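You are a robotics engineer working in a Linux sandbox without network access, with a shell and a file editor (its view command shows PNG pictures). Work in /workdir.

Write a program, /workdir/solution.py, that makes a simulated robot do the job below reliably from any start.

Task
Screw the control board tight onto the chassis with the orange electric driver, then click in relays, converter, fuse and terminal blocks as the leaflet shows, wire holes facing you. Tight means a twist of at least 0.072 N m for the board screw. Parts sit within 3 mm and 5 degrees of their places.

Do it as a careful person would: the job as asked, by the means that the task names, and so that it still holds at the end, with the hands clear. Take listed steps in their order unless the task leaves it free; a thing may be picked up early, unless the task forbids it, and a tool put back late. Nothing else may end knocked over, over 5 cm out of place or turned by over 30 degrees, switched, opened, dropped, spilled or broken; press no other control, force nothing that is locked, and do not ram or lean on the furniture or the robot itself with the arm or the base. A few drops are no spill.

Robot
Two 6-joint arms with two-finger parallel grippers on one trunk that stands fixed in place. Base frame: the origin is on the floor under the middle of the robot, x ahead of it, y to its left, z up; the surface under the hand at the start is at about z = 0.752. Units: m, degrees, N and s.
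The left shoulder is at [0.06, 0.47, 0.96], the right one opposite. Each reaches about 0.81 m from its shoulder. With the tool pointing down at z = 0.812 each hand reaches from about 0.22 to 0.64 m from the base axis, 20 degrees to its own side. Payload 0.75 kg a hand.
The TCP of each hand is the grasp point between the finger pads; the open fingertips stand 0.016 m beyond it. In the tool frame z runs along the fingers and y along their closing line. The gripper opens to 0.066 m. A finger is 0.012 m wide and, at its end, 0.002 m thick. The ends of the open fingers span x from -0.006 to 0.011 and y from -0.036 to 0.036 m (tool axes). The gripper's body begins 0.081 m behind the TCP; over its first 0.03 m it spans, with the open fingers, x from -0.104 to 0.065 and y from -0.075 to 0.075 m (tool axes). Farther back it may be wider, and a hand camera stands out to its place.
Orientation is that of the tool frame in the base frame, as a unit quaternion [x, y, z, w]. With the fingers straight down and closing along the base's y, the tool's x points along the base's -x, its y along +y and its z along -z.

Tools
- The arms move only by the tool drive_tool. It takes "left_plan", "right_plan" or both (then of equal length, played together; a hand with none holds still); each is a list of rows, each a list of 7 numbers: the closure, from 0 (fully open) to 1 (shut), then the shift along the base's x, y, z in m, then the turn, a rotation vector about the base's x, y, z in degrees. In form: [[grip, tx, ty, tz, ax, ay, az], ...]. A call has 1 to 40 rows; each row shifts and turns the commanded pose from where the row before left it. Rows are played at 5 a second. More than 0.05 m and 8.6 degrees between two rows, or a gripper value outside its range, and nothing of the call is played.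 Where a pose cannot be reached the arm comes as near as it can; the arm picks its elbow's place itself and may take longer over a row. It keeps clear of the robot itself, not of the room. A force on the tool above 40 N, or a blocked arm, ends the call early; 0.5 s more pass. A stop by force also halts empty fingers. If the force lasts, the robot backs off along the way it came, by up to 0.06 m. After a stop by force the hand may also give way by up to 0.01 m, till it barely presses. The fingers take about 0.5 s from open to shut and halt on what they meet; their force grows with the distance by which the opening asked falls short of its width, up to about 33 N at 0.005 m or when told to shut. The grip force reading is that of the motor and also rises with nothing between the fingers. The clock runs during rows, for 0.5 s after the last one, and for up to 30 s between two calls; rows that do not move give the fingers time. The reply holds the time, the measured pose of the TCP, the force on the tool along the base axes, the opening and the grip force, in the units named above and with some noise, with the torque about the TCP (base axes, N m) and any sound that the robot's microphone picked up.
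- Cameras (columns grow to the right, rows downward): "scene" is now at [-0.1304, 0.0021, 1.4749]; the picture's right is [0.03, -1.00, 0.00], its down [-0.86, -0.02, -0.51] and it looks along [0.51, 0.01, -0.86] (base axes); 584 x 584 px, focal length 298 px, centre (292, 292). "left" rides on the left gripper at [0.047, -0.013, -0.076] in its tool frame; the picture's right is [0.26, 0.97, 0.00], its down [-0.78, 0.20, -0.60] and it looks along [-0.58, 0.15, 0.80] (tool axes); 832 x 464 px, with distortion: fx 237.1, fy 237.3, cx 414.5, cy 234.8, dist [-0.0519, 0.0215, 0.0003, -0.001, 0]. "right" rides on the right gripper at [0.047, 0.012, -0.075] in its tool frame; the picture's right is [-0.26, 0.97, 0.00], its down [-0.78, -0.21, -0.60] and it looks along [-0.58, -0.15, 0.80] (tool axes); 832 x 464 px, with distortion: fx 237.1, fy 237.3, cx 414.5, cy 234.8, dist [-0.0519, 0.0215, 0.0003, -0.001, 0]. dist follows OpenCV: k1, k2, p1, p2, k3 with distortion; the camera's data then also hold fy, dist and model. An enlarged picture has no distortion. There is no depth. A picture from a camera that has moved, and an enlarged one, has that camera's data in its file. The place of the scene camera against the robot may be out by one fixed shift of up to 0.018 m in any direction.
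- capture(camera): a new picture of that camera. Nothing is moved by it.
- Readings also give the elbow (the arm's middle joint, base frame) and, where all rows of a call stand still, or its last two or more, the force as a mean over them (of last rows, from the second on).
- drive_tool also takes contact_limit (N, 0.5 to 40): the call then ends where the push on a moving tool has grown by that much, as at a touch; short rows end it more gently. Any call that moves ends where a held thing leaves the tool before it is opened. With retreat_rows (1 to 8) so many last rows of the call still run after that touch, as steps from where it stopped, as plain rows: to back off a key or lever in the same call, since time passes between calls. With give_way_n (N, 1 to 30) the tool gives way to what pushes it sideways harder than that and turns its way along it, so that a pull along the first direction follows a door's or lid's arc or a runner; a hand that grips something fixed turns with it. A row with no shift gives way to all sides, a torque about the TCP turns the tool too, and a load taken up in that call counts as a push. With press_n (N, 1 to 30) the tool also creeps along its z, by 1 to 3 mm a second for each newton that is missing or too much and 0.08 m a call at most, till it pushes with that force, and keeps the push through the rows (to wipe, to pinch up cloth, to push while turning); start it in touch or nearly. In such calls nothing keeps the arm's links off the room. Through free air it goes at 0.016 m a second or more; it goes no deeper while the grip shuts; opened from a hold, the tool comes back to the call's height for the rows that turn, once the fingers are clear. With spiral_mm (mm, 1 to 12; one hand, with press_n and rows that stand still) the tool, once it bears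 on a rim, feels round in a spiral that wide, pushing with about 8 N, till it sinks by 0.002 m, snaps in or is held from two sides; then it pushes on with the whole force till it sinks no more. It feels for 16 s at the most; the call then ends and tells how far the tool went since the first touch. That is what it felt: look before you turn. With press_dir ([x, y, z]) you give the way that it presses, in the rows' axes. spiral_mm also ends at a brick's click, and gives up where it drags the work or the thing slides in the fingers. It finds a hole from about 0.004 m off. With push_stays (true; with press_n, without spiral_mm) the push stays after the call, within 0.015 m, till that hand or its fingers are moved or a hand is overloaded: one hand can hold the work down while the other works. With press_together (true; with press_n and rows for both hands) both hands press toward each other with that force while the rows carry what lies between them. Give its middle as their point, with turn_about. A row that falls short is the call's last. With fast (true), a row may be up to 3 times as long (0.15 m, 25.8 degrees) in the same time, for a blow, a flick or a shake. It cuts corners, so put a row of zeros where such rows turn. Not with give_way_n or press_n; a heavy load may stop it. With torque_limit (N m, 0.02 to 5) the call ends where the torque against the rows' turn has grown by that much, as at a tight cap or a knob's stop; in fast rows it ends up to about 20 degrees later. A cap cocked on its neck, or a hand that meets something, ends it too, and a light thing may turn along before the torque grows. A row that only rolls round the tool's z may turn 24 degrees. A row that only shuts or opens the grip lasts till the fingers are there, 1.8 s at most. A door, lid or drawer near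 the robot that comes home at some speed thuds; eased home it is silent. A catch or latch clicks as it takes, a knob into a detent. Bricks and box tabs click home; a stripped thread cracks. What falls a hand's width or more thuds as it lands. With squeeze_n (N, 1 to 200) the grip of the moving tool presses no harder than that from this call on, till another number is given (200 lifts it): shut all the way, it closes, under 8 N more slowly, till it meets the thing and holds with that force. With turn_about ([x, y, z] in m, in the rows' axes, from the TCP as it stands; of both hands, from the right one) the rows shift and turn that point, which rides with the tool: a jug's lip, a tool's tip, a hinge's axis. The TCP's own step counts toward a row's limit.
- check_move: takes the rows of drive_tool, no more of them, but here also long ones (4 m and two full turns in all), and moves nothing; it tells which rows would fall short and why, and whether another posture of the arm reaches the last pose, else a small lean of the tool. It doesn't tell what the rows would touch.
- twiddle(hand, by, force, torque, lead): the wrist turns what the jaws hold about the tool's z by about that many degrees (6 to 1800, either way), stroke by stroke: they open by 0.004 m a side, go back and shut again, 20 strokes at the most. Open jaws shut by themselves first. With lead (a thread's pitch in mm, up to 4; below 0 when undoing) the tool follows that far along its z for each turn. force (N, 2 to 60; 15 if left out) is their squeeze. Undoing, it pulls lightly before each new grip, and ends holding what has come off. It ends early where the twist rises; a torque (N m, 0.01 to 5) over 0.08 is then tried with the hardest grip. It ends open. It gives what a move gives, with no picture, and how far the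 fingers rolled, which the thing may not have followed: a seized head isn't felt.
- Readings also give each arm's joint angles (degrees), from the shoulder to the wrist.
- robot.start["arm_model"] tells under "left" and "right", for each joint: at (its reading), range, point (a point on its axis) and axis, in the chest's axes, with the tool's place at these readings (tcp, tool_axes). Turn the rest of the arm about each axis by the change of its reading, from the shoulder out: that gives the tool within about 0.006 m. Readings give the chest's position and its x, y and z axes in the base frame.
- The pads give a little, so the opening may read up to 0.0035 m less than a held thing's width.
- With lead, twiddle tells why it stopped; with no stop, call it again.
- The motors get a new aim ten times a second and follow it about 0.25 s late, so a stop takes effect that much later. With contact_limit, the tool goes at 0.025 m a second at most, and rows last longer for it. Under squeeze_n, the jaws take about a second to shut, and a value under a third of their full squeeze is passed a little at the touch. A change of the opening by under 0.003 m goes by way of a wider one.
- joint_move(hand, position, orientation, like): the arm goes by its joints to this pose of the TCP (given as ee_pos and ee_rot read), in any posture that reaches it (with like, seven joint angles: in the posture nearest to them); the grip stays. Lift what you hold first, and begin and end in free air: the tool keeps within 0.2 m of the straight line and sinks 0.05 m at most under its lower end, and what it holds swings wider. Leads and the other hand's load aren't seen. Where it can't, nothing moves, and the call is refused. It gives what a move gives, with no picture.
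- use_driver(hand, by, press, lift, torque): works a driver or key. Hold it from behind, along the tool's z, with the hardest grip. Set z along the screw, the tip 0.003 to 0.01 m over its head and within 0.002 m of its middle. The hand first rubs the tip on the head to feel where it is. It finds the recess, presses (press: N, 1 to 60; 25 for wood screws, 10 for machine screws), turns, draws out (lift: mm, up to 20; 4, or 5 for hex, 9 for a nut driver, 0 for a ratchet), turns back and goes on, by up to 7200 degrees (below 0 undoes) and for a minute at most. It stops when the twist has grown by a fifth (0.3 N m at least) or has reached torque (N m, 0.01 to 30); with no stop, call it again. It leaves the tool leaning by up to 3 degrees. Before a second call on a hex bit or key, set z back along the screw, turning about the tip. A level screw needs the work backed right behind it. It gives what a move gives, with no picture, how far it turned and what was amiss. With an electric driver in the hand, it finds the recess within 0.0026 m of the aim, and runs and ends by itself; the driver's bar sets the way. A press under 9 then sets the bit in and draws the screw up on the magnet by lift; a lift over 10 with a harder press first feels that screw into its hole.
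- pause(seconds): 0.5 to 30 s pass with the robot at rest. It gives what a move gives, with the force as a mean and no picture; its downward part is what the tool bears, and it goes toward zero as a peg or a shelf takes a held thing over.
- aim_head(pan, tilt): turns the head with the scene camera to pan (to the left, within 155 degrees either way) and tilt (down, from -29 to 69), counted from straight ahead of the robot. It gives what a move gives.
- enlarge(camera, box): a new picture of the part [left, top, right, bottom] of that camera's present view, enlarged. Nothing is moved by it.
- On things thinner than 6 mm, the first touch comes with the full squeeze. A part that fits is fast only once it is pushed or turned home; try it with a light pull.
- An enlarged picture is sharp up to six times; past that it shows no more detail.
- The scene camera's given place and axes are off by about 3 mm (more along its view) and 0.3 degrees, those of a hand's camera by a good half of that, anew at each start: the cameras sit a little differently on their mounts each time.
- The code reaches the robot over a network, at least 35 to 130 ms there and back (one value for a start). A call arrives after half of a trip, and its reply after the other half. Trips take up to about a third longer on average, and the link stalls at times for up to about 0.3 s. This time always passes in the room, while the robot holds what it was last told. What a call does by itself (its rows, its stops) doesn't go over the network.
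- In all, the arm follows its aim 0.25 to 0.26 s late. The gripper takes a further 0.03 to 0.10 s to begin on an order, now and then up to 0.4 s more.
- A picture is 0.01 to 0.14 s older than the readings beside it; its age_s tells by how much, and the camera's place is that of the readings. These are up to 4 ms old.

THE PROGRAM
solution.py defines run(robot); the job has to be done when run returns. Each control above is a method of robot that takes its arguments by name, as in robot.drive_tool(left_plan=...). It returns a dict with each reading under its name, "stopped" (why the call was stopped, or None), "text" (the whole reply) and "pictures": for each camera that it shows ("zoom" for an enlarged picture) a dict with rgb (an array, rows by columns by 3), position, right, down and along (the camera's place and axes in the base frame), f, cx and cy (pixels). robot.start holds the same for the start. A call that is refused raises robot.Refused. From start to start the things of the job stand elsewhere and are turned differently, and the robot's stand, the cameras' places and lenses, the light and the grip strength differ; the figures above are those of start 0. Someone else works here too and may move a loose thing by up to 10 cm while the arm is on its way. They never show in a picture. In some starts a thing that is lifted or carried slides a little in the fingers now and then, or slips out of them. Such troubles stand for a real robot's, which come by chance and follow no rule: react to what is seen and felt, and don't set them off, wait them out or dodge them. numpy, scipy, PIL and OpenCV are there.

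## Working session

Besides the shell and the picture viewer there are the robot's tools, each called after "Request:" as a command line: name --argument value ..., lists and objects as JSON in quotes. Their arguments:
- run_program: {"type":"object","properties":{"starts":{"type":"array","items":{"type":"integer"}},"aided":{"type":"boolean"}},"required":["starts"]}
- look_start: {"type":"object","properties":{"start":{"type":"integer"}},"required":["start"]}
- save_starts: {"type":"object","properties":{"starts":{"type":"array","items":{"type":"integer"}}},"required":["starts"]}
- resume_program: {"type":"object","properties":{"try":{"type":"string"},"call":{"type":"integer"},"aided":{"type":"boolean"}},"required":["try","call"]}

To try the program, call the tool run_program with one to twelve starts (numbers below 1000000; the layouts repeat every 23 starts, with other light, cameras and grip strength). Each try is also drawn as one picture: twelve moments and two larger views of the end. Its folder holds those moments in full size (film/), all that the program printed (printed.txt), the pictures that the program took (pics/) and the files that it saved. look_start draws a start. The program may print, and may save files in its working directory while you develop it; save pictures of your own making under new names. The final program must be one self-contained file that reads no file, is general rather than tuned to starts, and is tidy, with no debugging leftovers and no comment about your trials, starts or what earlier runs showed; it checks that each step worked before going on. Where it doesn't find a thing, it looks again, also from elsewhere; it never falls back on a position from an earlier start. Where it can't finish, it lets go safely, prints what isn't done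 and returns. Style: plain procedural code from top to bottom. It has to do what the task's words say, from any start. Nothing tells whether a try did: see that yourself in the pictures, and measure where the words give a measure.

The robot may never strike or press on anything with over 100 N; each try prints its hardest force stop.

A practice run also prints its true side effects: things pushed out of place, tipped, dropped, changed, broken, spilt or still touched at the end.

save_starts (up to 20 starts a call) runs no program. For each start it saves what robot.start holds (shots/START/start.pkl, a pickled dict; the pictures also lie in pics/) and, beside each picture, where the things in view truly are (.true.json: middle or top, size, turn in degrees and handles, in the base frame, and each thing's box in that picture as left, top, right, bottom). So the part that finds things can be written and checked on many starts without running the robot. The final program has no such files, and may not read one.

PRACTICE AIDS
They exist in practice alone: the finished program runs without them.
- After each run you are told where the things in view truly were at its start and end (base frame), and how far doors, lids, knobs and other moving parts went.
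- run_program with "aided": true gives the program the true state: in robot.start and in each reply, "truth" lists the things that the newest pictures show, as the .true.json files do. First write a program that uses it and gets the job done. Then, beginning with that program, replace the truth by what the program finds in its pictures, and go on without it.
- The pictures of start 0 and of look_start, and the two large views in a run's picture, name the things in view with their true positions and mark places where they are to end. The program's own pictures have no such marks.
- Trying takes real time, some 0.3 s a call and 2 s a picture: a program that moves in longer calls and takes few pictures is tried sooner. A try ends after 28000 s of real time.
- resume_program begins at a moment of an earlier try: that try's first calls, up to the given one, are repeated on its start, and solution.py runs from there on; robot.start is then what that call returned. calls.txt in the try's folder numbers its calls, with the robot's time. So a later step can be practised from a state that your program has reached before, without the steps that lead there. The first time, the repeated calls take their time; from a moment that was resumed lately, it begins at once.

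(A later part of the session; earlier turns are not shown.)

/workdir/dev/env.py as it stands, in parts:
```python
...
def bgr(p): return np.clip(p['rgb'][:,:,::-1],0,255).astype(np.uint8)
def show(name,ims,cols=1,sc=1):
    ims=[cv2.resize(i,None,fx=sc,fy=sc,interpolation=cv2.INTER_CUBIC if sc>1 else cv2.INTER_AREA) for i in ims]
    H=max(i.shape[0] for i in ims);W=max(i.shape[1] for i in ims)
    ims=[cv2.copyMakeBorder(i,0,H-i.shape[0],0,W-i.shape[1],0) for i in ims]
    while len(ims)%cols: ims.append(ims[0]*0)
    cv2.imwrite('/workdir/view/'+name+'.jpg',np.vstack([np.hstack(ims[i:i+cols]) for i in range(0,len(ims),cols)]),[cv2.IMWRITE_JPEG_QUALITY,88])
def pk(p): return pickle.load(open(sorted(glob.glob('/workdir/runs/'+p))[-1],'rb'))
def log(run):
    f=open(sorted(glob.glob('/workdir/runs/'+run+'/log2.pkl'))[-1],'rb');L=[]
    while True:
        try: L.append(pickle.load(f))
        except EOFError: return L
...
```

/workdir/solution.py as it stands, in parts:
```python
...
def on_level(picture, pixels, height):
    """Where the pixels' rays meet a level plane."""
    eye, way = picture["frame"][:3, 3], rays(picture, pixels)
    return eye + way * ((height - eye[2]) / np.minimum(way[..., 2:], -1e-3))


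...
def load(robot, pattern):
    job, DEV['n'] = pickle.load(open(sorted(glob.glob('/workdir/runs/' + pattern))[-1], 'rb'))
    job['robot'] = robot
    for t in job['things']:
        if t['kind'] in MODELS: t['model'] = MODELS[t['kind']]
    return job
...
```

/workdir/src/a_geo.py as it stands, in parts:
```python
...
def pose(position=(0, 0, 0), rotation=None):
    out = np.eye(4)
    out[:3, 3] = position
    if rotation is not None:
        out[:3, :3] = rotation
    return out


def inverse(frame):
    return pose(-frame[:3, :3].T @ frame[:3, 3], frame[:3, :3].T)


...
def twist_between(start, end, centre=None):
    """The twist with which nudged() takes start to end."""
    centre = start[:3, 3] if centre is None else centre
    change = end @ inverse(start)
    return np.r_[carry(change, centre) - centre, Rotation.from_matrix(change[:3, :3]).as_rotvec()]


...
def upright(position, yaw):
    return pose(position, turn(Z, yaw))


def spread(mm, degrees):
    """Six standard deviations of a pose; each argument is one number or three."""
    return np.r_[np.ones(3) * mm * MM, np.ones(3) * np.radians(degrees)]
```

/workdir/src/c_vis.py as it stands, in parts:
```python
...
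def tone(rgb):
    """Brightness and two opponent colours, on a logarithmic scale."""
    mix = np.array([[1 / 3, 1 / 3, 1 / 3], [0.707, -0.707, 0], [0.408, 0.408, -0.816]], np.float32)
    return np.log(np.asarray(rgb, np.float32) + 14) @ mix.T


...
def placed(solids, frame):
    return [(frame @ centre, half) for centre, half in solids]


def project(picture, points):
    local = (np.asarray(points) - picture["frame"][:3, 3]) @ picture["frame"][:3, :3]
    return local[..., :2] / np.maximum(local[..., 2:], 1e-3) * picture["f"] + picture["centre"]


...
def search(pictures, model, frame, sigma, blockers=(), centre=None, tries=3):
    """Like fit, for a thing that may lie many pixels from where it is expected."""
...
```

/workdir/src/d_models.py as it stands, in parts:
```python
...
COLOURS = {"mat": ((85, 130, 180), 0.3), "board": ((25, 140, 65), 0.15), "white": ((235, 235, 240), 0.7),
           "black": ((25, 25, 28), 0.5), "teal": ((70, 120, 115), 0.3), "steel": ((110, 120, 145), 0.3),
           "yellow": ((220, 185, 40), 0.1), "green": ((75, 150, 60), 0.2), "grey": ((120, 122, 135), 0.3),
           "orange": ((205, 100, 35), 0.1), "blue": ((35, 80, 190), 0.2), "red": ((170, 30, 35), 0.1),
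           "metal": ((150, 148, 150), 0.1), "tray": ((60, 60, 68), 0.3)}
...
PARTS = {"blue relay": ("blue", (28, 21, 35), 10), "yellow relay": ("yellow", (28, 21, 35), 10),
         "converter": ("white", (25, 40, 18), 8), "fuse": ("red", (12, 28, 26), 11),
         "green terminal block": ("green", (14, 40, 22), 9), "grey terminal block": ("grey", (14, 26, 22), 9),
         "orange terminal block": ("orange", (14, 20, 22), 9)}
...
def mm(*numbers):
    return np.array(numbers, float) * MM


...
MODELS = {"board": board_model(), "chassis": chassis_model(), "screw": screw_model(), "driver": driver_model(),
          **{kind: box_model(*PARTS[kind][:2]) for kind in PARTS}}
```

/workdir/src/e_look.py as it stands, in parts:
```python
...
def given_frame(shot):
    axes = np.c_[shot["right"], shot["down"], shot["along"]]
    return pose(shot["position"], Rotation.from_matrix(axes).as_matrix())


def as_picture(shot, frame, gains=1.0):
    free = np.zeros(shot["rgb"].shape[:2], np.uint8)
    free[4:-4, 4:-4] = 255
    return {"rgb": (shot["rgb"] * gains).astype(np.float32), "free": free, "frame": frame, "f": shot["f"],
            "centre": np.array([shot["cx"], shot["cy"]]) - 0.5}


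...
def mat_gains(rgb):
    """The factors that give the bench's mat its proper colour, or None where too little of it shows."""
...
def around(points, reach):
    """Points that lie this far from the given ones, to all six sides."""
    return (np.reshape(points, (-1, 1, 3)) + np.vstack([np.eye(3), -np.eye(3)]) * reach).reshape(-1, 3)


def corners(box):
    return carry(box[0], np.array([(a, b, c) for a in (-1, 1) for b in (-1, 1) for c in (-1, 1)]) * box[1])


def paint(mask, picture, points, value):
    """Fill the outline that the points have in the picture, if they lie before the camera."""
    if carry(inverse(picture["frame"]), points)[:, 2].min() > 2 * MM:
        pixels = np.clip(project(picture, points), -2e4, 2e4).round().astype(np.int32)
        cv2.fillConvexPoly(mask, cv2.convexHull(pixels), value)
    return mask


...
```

View /workdir/view/a.jpg

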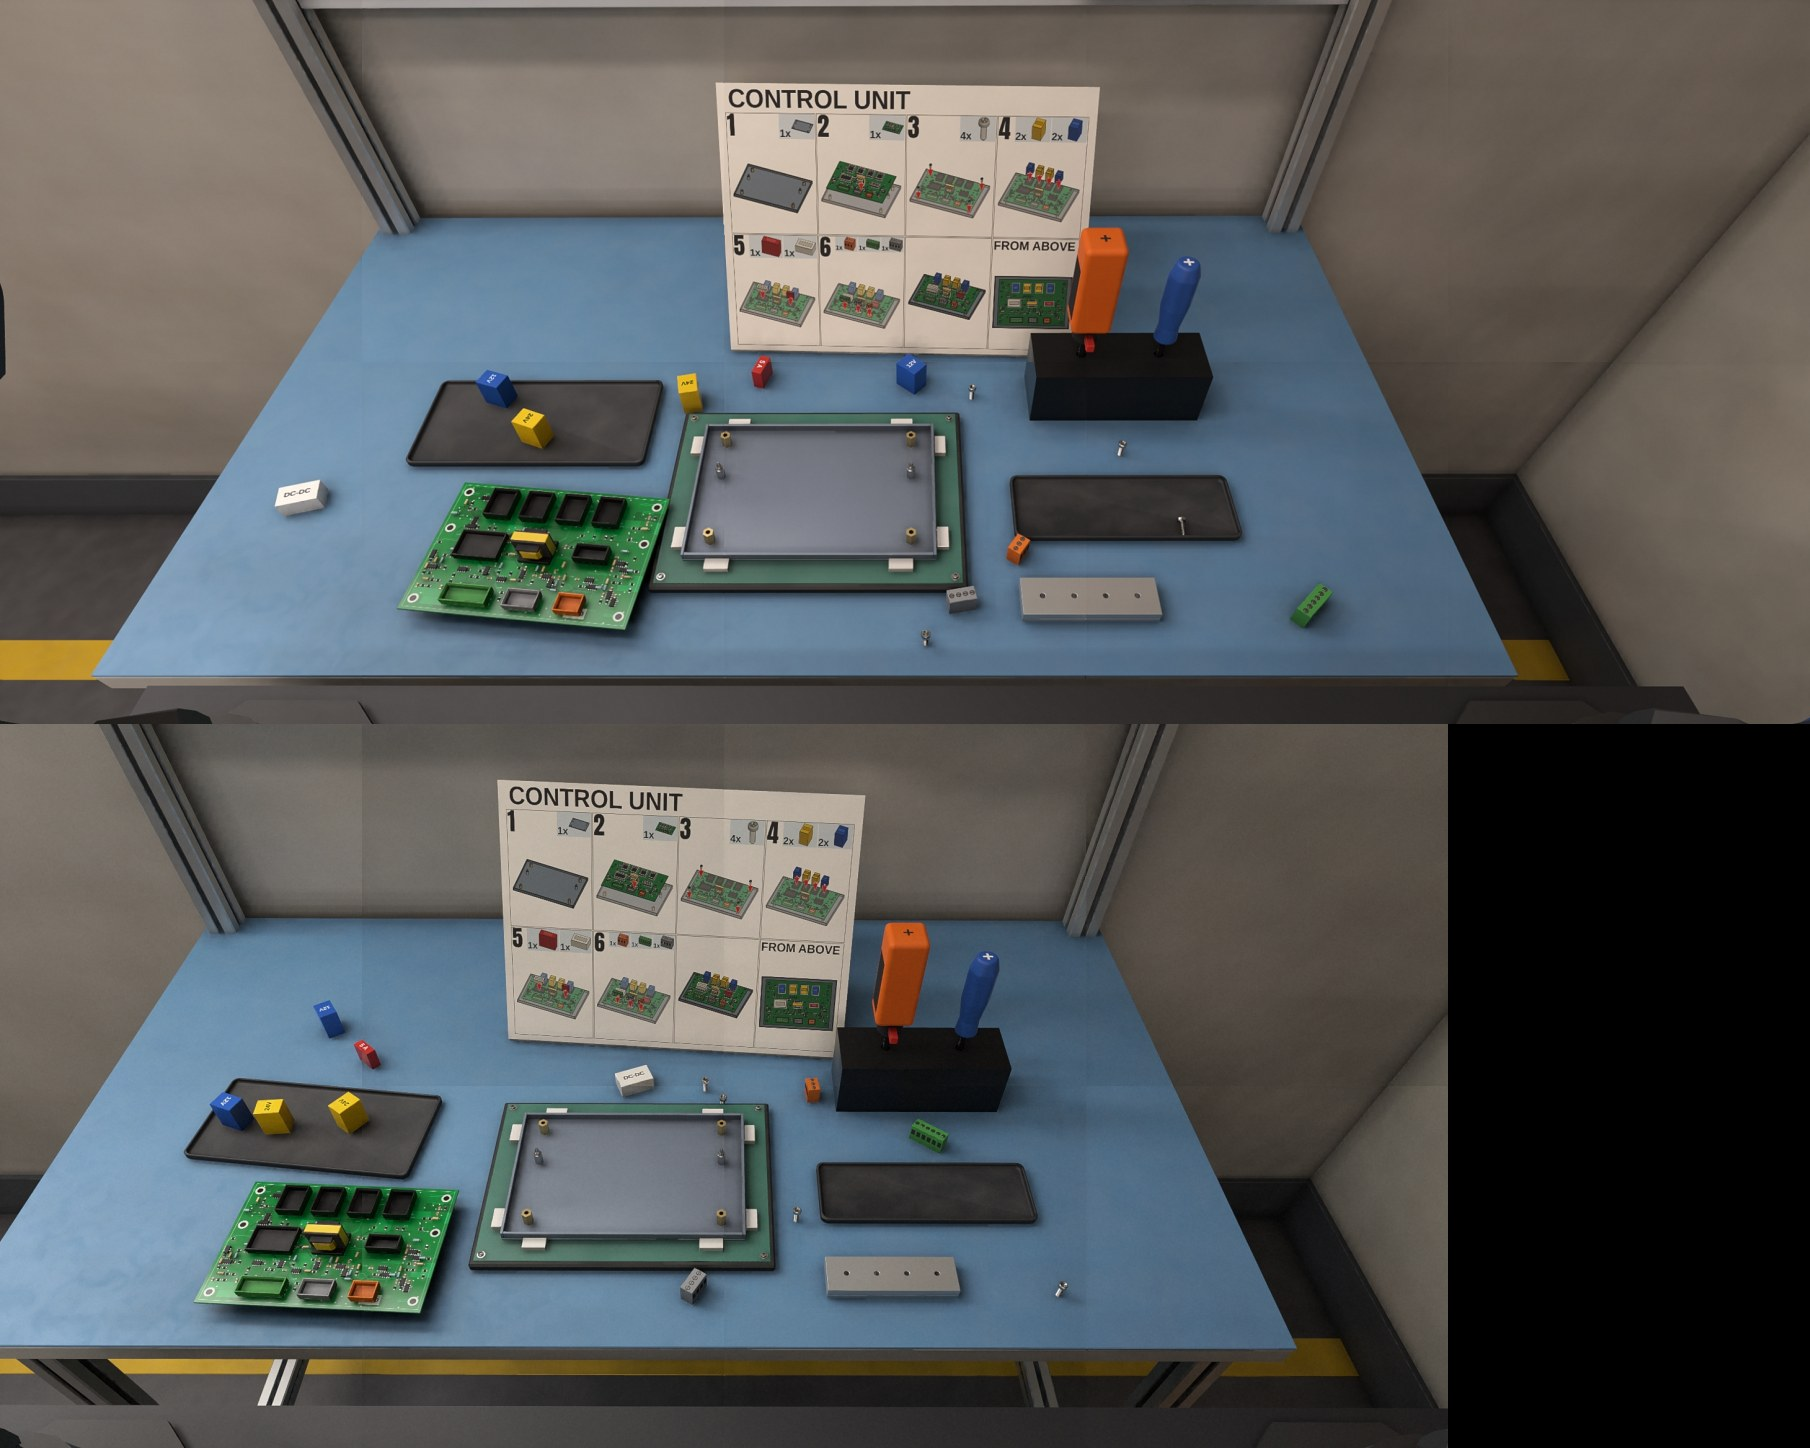

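```bash
cd /workdir; python3 - <<'E'
exec(open('dev/env.py').read())
A=[];B=[]
for s in (1,2,6,11,12,17,23,44):
    d=pk('010_start%d/pano.pkl'%s);g=mat_gains(d['wide']['rgb']);p=as_picture(d['big'],given_frame(d['big']),g)
    T={(t['name'],tuple(t['centre'])):t for t in d['truth']+d['truth0']}.values()
    c=[t for t in T if 'chassis' in t['name']]
    if c:
        c=np.array(c[0]['centre']);c[2]=.752;r=search([p],MODELS['chassis'],pose(c),spread(6,0.4));p['frame']=pose(c)@inverse(r['frame'])@p['frame'];print(s,g,r['share'],twist_between(pose(c),r['frame'])/spread(1,1))
    for t in T:
        u=project(p,t['centre']).astype(int)
        if t['name']=='board screw': A.append(cv2.resize(bgr(p)[u[1]-26:u[1]+26,u[0]-26:u[0]+26],(156,156),interpolation=cv2.INTER_CUBIC))
        if 'terminal block' in t['name']: B.append(cv2.resize(bgr(p)[u[1]-39:u[1]+39,u[0]-39:u[0]+39],(156,156),interpolation=cv2.INTER_CUBIC))
show('a',A+B,10)
g=sorted(glob.glob('runs/014*/sk_*'));print([x[-12:] for x in g])
P=sorted(glob.glob('runs/014*/pics/*zoom.png'));print(len(P))
show('b',[cv2.imread(x)[60:524] if cv2.imread(x).shape[0]>500 else cv2.imread(x)[:,124:708] for x in [P[i] for i in (1,2,3,4,7,8,9,19,20,21,23,24)]],6,0.45)
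E
```

```text
1 [0.96 1.1  1.21] 0.7236286919831224 [ 7.68 -1.74  4.98 -0.27  0.29 -0.01]
2 [0.76 0.93 1.09] 0.7119341563786008 [-1.54 -5.57  4.76 -0.15  0.18 -0.04]
6 [0.98 1.1  1.24] 0.6962025316455697 [ 1.51 -4.28  6.08 -0.07  0.32  0.01]
17 [0.91 1.11 1.24] 0.7263157894736842 [ 3.45 -3.37  3.3  -0.09  0.36 -0.17]
23 [1.09 1.26 1.45] 0.7369519832985386 [-3.28 -1.62  3.87  0.05  0.27 -0.02]
44 [0.97 1.07 1.16] 0.7541322314049587 [ 0.32 -5.59 -1.22  0.24  0.15 -0.33]
['0115_001.jpg', '0117_002.jpg', '0117_003.jpg', '0124_004.jpg', '0124_005.jpg', '0127_006.jpg', '0129_007.jpg', '0132_008.jpg', '0132_009.jpg', '0132_010.jpg', '0140_011.jpg', '0140_012.jpg', '0140_013.jpg', '0144_014.jpg', '0144_015.jpg', '0144_016.jpg', '0148_017.jpg', '0148_018.jpg', '0148_019.jpg', '0156_020.jpg', '0158_021.jpg', '0158_022.jpg', '0166_023.jpg', '0166_024.jpg', '0170_025.jpg', '0172_026.jpg', '0175_027.jpg', '0175_028.jpg', '0175_029.jpg', '0181_030.jpg', '0181_031.jpg', '0181_032.jpg']
39
```

View /workdir/view/a.jpg

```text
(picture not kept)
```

View /workdir/view/b.jpg

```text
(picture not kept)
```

```bash
cd /workdir; for d in runs/010_*; do echo $d $(stat -c %y $d/solution.py | cut -c12-19) $(stat -c %y $d/pano.pkl | cut -c12-19) $(stat -c %y $d/film.png | cut -c12-19); done; python3 - <<'E'
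exec(open('dev/env.py').read())
import collections
L=log('018*');D=collections.defaultdict(list);t0=205
for n,name,k,r,t in L:
    dt=r.get('t',t0)-t0;t0=r.get('t',t0);D[name].append((t,dt))
for k,v in D.items(): print(k,len(v),np.mean(v,0))
s=pickle.load(open('shots/0/start.pkl','rb'));print(s['arm_model']['left']['range'],s['arm_model']['left']['at'])
d=pk('010_start2/pano.pkl');g=mat_gains(d['wide']['rgb']);p=as_picture(d['big'],given_frame(d['big']),g)
c=np.array([.43,.1,.752]);r=search([p],MODELS['chassis'],pose(c),spread(6,0.4));p['frame']=pose(c)@inverse(r['frame'])@p['frame']
k=1/0.62
print('plate',on_level(p,np.array([[1021,621],[1158,621]])*k,0.74)*1000)
for z in (.748,.75,.752): print(on_level(p,np.array([[1020,578],[1152,578],[1162,615],[1022,615]])*k,z).ravel()*1000)
print('leaflet',on_level(p,np.array([[731,350],[1025,355]])*k,0.742)*1000,on_level(p,np.array([[716,83],[1100,87]])*k,1.005)*1000)
for n,uv in (('leaflet',(1000,100)),('leaflet',(950,335)),('plate',(1060,605)),('tray',(600,420)),('tray',(1100,505)),('holder',(1120,395)),('holder',(1120,360)),('wall',(600,150)),('drv',(1100,300)),('fix',(800,578))): print(n,p['rgb'][int(uv[1]*k),int(uv[0]*k)])
print([t for n,name,k,r,_ in log('017*') for t in r.get('truth',[]) if t['name'] in('board rest','leaflet') or 'screw' in t['name'] and t['name']!='board screw'][-3:])
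E
```

```text
runs/010_start1 15:25:33 15:25:45 00:00:00
runs/010_start11 15:26:05 15:26:13 00:00:00
runs/010_start12 15:26:05 15:26:15 00:00:00
runs/010_start17 15:25:34 15:25:46 00:00:00
runs/010_start2 15:25:31 15:25:43 00:00:00
runs/010_start23 15:26:00 15:26:11 00:00:00
runs/010_start44 15:26:05 15:26:13 00:00:00
runs/010_start6 15:25:32 15:25:45 00:00:00
drive_tool 52 [1.64 1.98]
capture 1 [0.6 0. ]
enlarge 19 [0.8 0. ]
[[-175.0, 175.0], [-104.0, 70.0], [0.0, 0.0], [2.0, 178.0], [-175.0, 175.0], [-105.0, 126.0], [-175.0, 175.0]] [49.57, 2.47, 0.0, 82.02, 0.03, 96.37, 49.41]
plate [[ 285.14 -104.7   740.  ]
 [ 285.1  -234.92  740.  ]]
[ 327.62 -106.52  748.    327.56 -235.21  748.    287.07 -237.31  748.    287.11 -105.01  748.  ]
[ 326.4  -106.22  750.    326.34 -234.56  750.    285.96 -236.65  750.    286.   -104.72  750.  ]
[ 325.18 -105.92  752.    325.12 -233.91  752.    284.86 -235.99  752.    284.89 -104.42  752.  ]
leaflet [[ 654.45  219.04  742.  ]
 [ 645.13 -139.86  742.  ]] [[ 802.76  213.9  1005.  ]
 [ 792.3  -207.64 1005.  ]]
leaflet [154.82 173.02 184.36]
leaflet [151.79 169.32 182.18]
plate [110.04 124.91 137.45]
tray [59.96 70.32 80.73]
tray [40.98 47.19 53.45]
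holder [10.62 15.73 20.73]
holder [15.18 17.58 19.64]
wall [107.77 123.99 136.36]
drv [114.6   55.52  16.36]
fix [ 62.23 106.41 109.09]
[{'name': 'electric cross screwdriver', 'centre': [0.574, -0.338, 0.899], 'size': [0.042, 0.042, 0.134], 'yaw': -90.0, 'tilt': 0, 'foot_top_z': [0.832, 0.966]}, {'name': 'electric cross screwdriver', 'centre': [0.574, -0.338, 0.899], 'size': [0.042, 0.042, 0.134], 'yaw': -90.0, 'tilt': 0, 'foot_top_z': [0.832, 0.966]}, {'name': 'electric cross screwdriver', 'centre': [0.574, -0.338, 0.899], 'size': [0.042, 0.042, 0.134], 'yaw': -90.0, 'tilt': 0, 'foot_top_z': [0.832, 0.966]}]
```

```bash
cd /workdir; python3 - <<'E'
exec(open('dev/env.py').read())
import collections
COLOURS['mat']=((95,130,168),.3)
C=collections.defaultdict(list)
names={'white converter':'converter','red fuse carrier':'fuse'}
for s in (1,2,6,17,23,44):
    d=pk('010_start%d/pano.pkl'%s);g=mat_gains(d['big']['rgb']);p=as_picture(d['big'],given_frame(d['big']),g)
    T={(t['name'],tuple(t['centre'])):t for t in d['truth']+d['truth0']}.values()
    c=[t for t in T if 'chassis' in t['name']];c=np.array(c[0]['centre']);c[2]=.752;r=search([p],MODELS['chassis'],pose(c),spread(6,0.4));p['frame']=pose(c)@inverse(r['frame'])@p['frame']
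    def med(pts):
        m=cv2.erode(paint(np.zeros_like(p['free']),p,np.array(pts),255),np.ones((3,3)));return np.median(p['rgb'][m>0],0)
    for t in T:
        k=names.get(t['name'],t['name'])
        if k in PARTS: C[PARTS[k][0]].append(med(corners(placed(MODELS[k]['solids'],upright([*t['centre'][:2],t['foot_top_z'][0]],t['yaw']+90))[0])))
        if 'tray' in k: C['tray'].append(med(around(t['centre'],.03)))
        if 'board'==k[-5:]: C['board'].append(med(around(t['centre'],.08)))
        if 'electric' in k and 'shaft' not in k: C['drv'].append(med(around(t['centre'],.015)))
    C['teal'].append(med(around(c+mm(-100,0,0),.005)));C['steel'].append(med(around(c,.05)));C['plate'].append(med(around(c+mm(-125,-270,0),.008)));C['leaf'].append(med(around(c+mm(320,0,130),.1)))
for k,v in C.items(): print(k,np.median(v,0).round(),'tone sd',tone(np.array(v)).std(0),'range',np.ptp(tone(np.array(v)),axis=0))
E
ls runs/018*/film | tail -3
```

```text
board [39. 72. 49.] tone sd [0.07 0.07 0.02] range [0.22 0.22 0.04]
blue [ 26.  53. 116.] tone sd [0.18 0.08 0.08] range [0.66 0.22 0.26]
yellow [143. 120.  34.] tone sd [0.17 0.02 0.34] range [0.5  0.09 0.88]
white [215. 213. 214.] tone sd [0.19 0.01 0.03] range [0.42 0.03 0.07]
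red [115.  35.  41.] tone sd [0.23 0.11 0.12] range [0.76 0.32 0.38]
grey [87. 92. 99.] tone sd [0.08 0.03 0.04] range [0.2  0.08 0.11]
green [50. 95. 55.] tone sd [0.11 0.04 0.03] range [0.31 0.12 0.1 ]
orange [141.  76.  34.] tone sd [0.06 0.06 0.09] range [0.17 0.19 0.22]
tray [52. 51. 54.] tone sd [0.16 0.01 0.01] range [0.42 0.01 0.03]
teal [ 75. 115. 107.] tone sd [0.03 0.01 0.01] range [0.07 0.04 0.02]
steel [118. 127. 145.] tone sd [0.03 0.01 0.01] range [0.08 0.02 0.02]
plate [142. 138. 138.] tone sd [0.02 0.01 0.01] range [0.05 0.02 0.02]
leaf [205. 199. 194.] tone sd [0.03 0.01 0.01] range [0.1  0.02 0.02]
drv [156.  65.  17.] tone sd [0.01 0.01 0.05] range [0.04 0.04 0.12]
09_293s.png
10_293s.png
11_308s.png
```

```bash
cd /workdir; python3 - <<'E'
exec(open('dev/env.py').read())
g=sorted(glob.glob('runs/018*/sk_0206*'))+sorted(glob.glob('runs/018*/sk_0221*'))+sorted(glob.glob('runs/014*/sk_0127*'))+sorted(glob.glob('runs/018*/pics/*scene.png'))[-1:]
show('a',[cv2.imread(x)[:464] for x in g],2,0.8)
E
```

```text
(no output)
```

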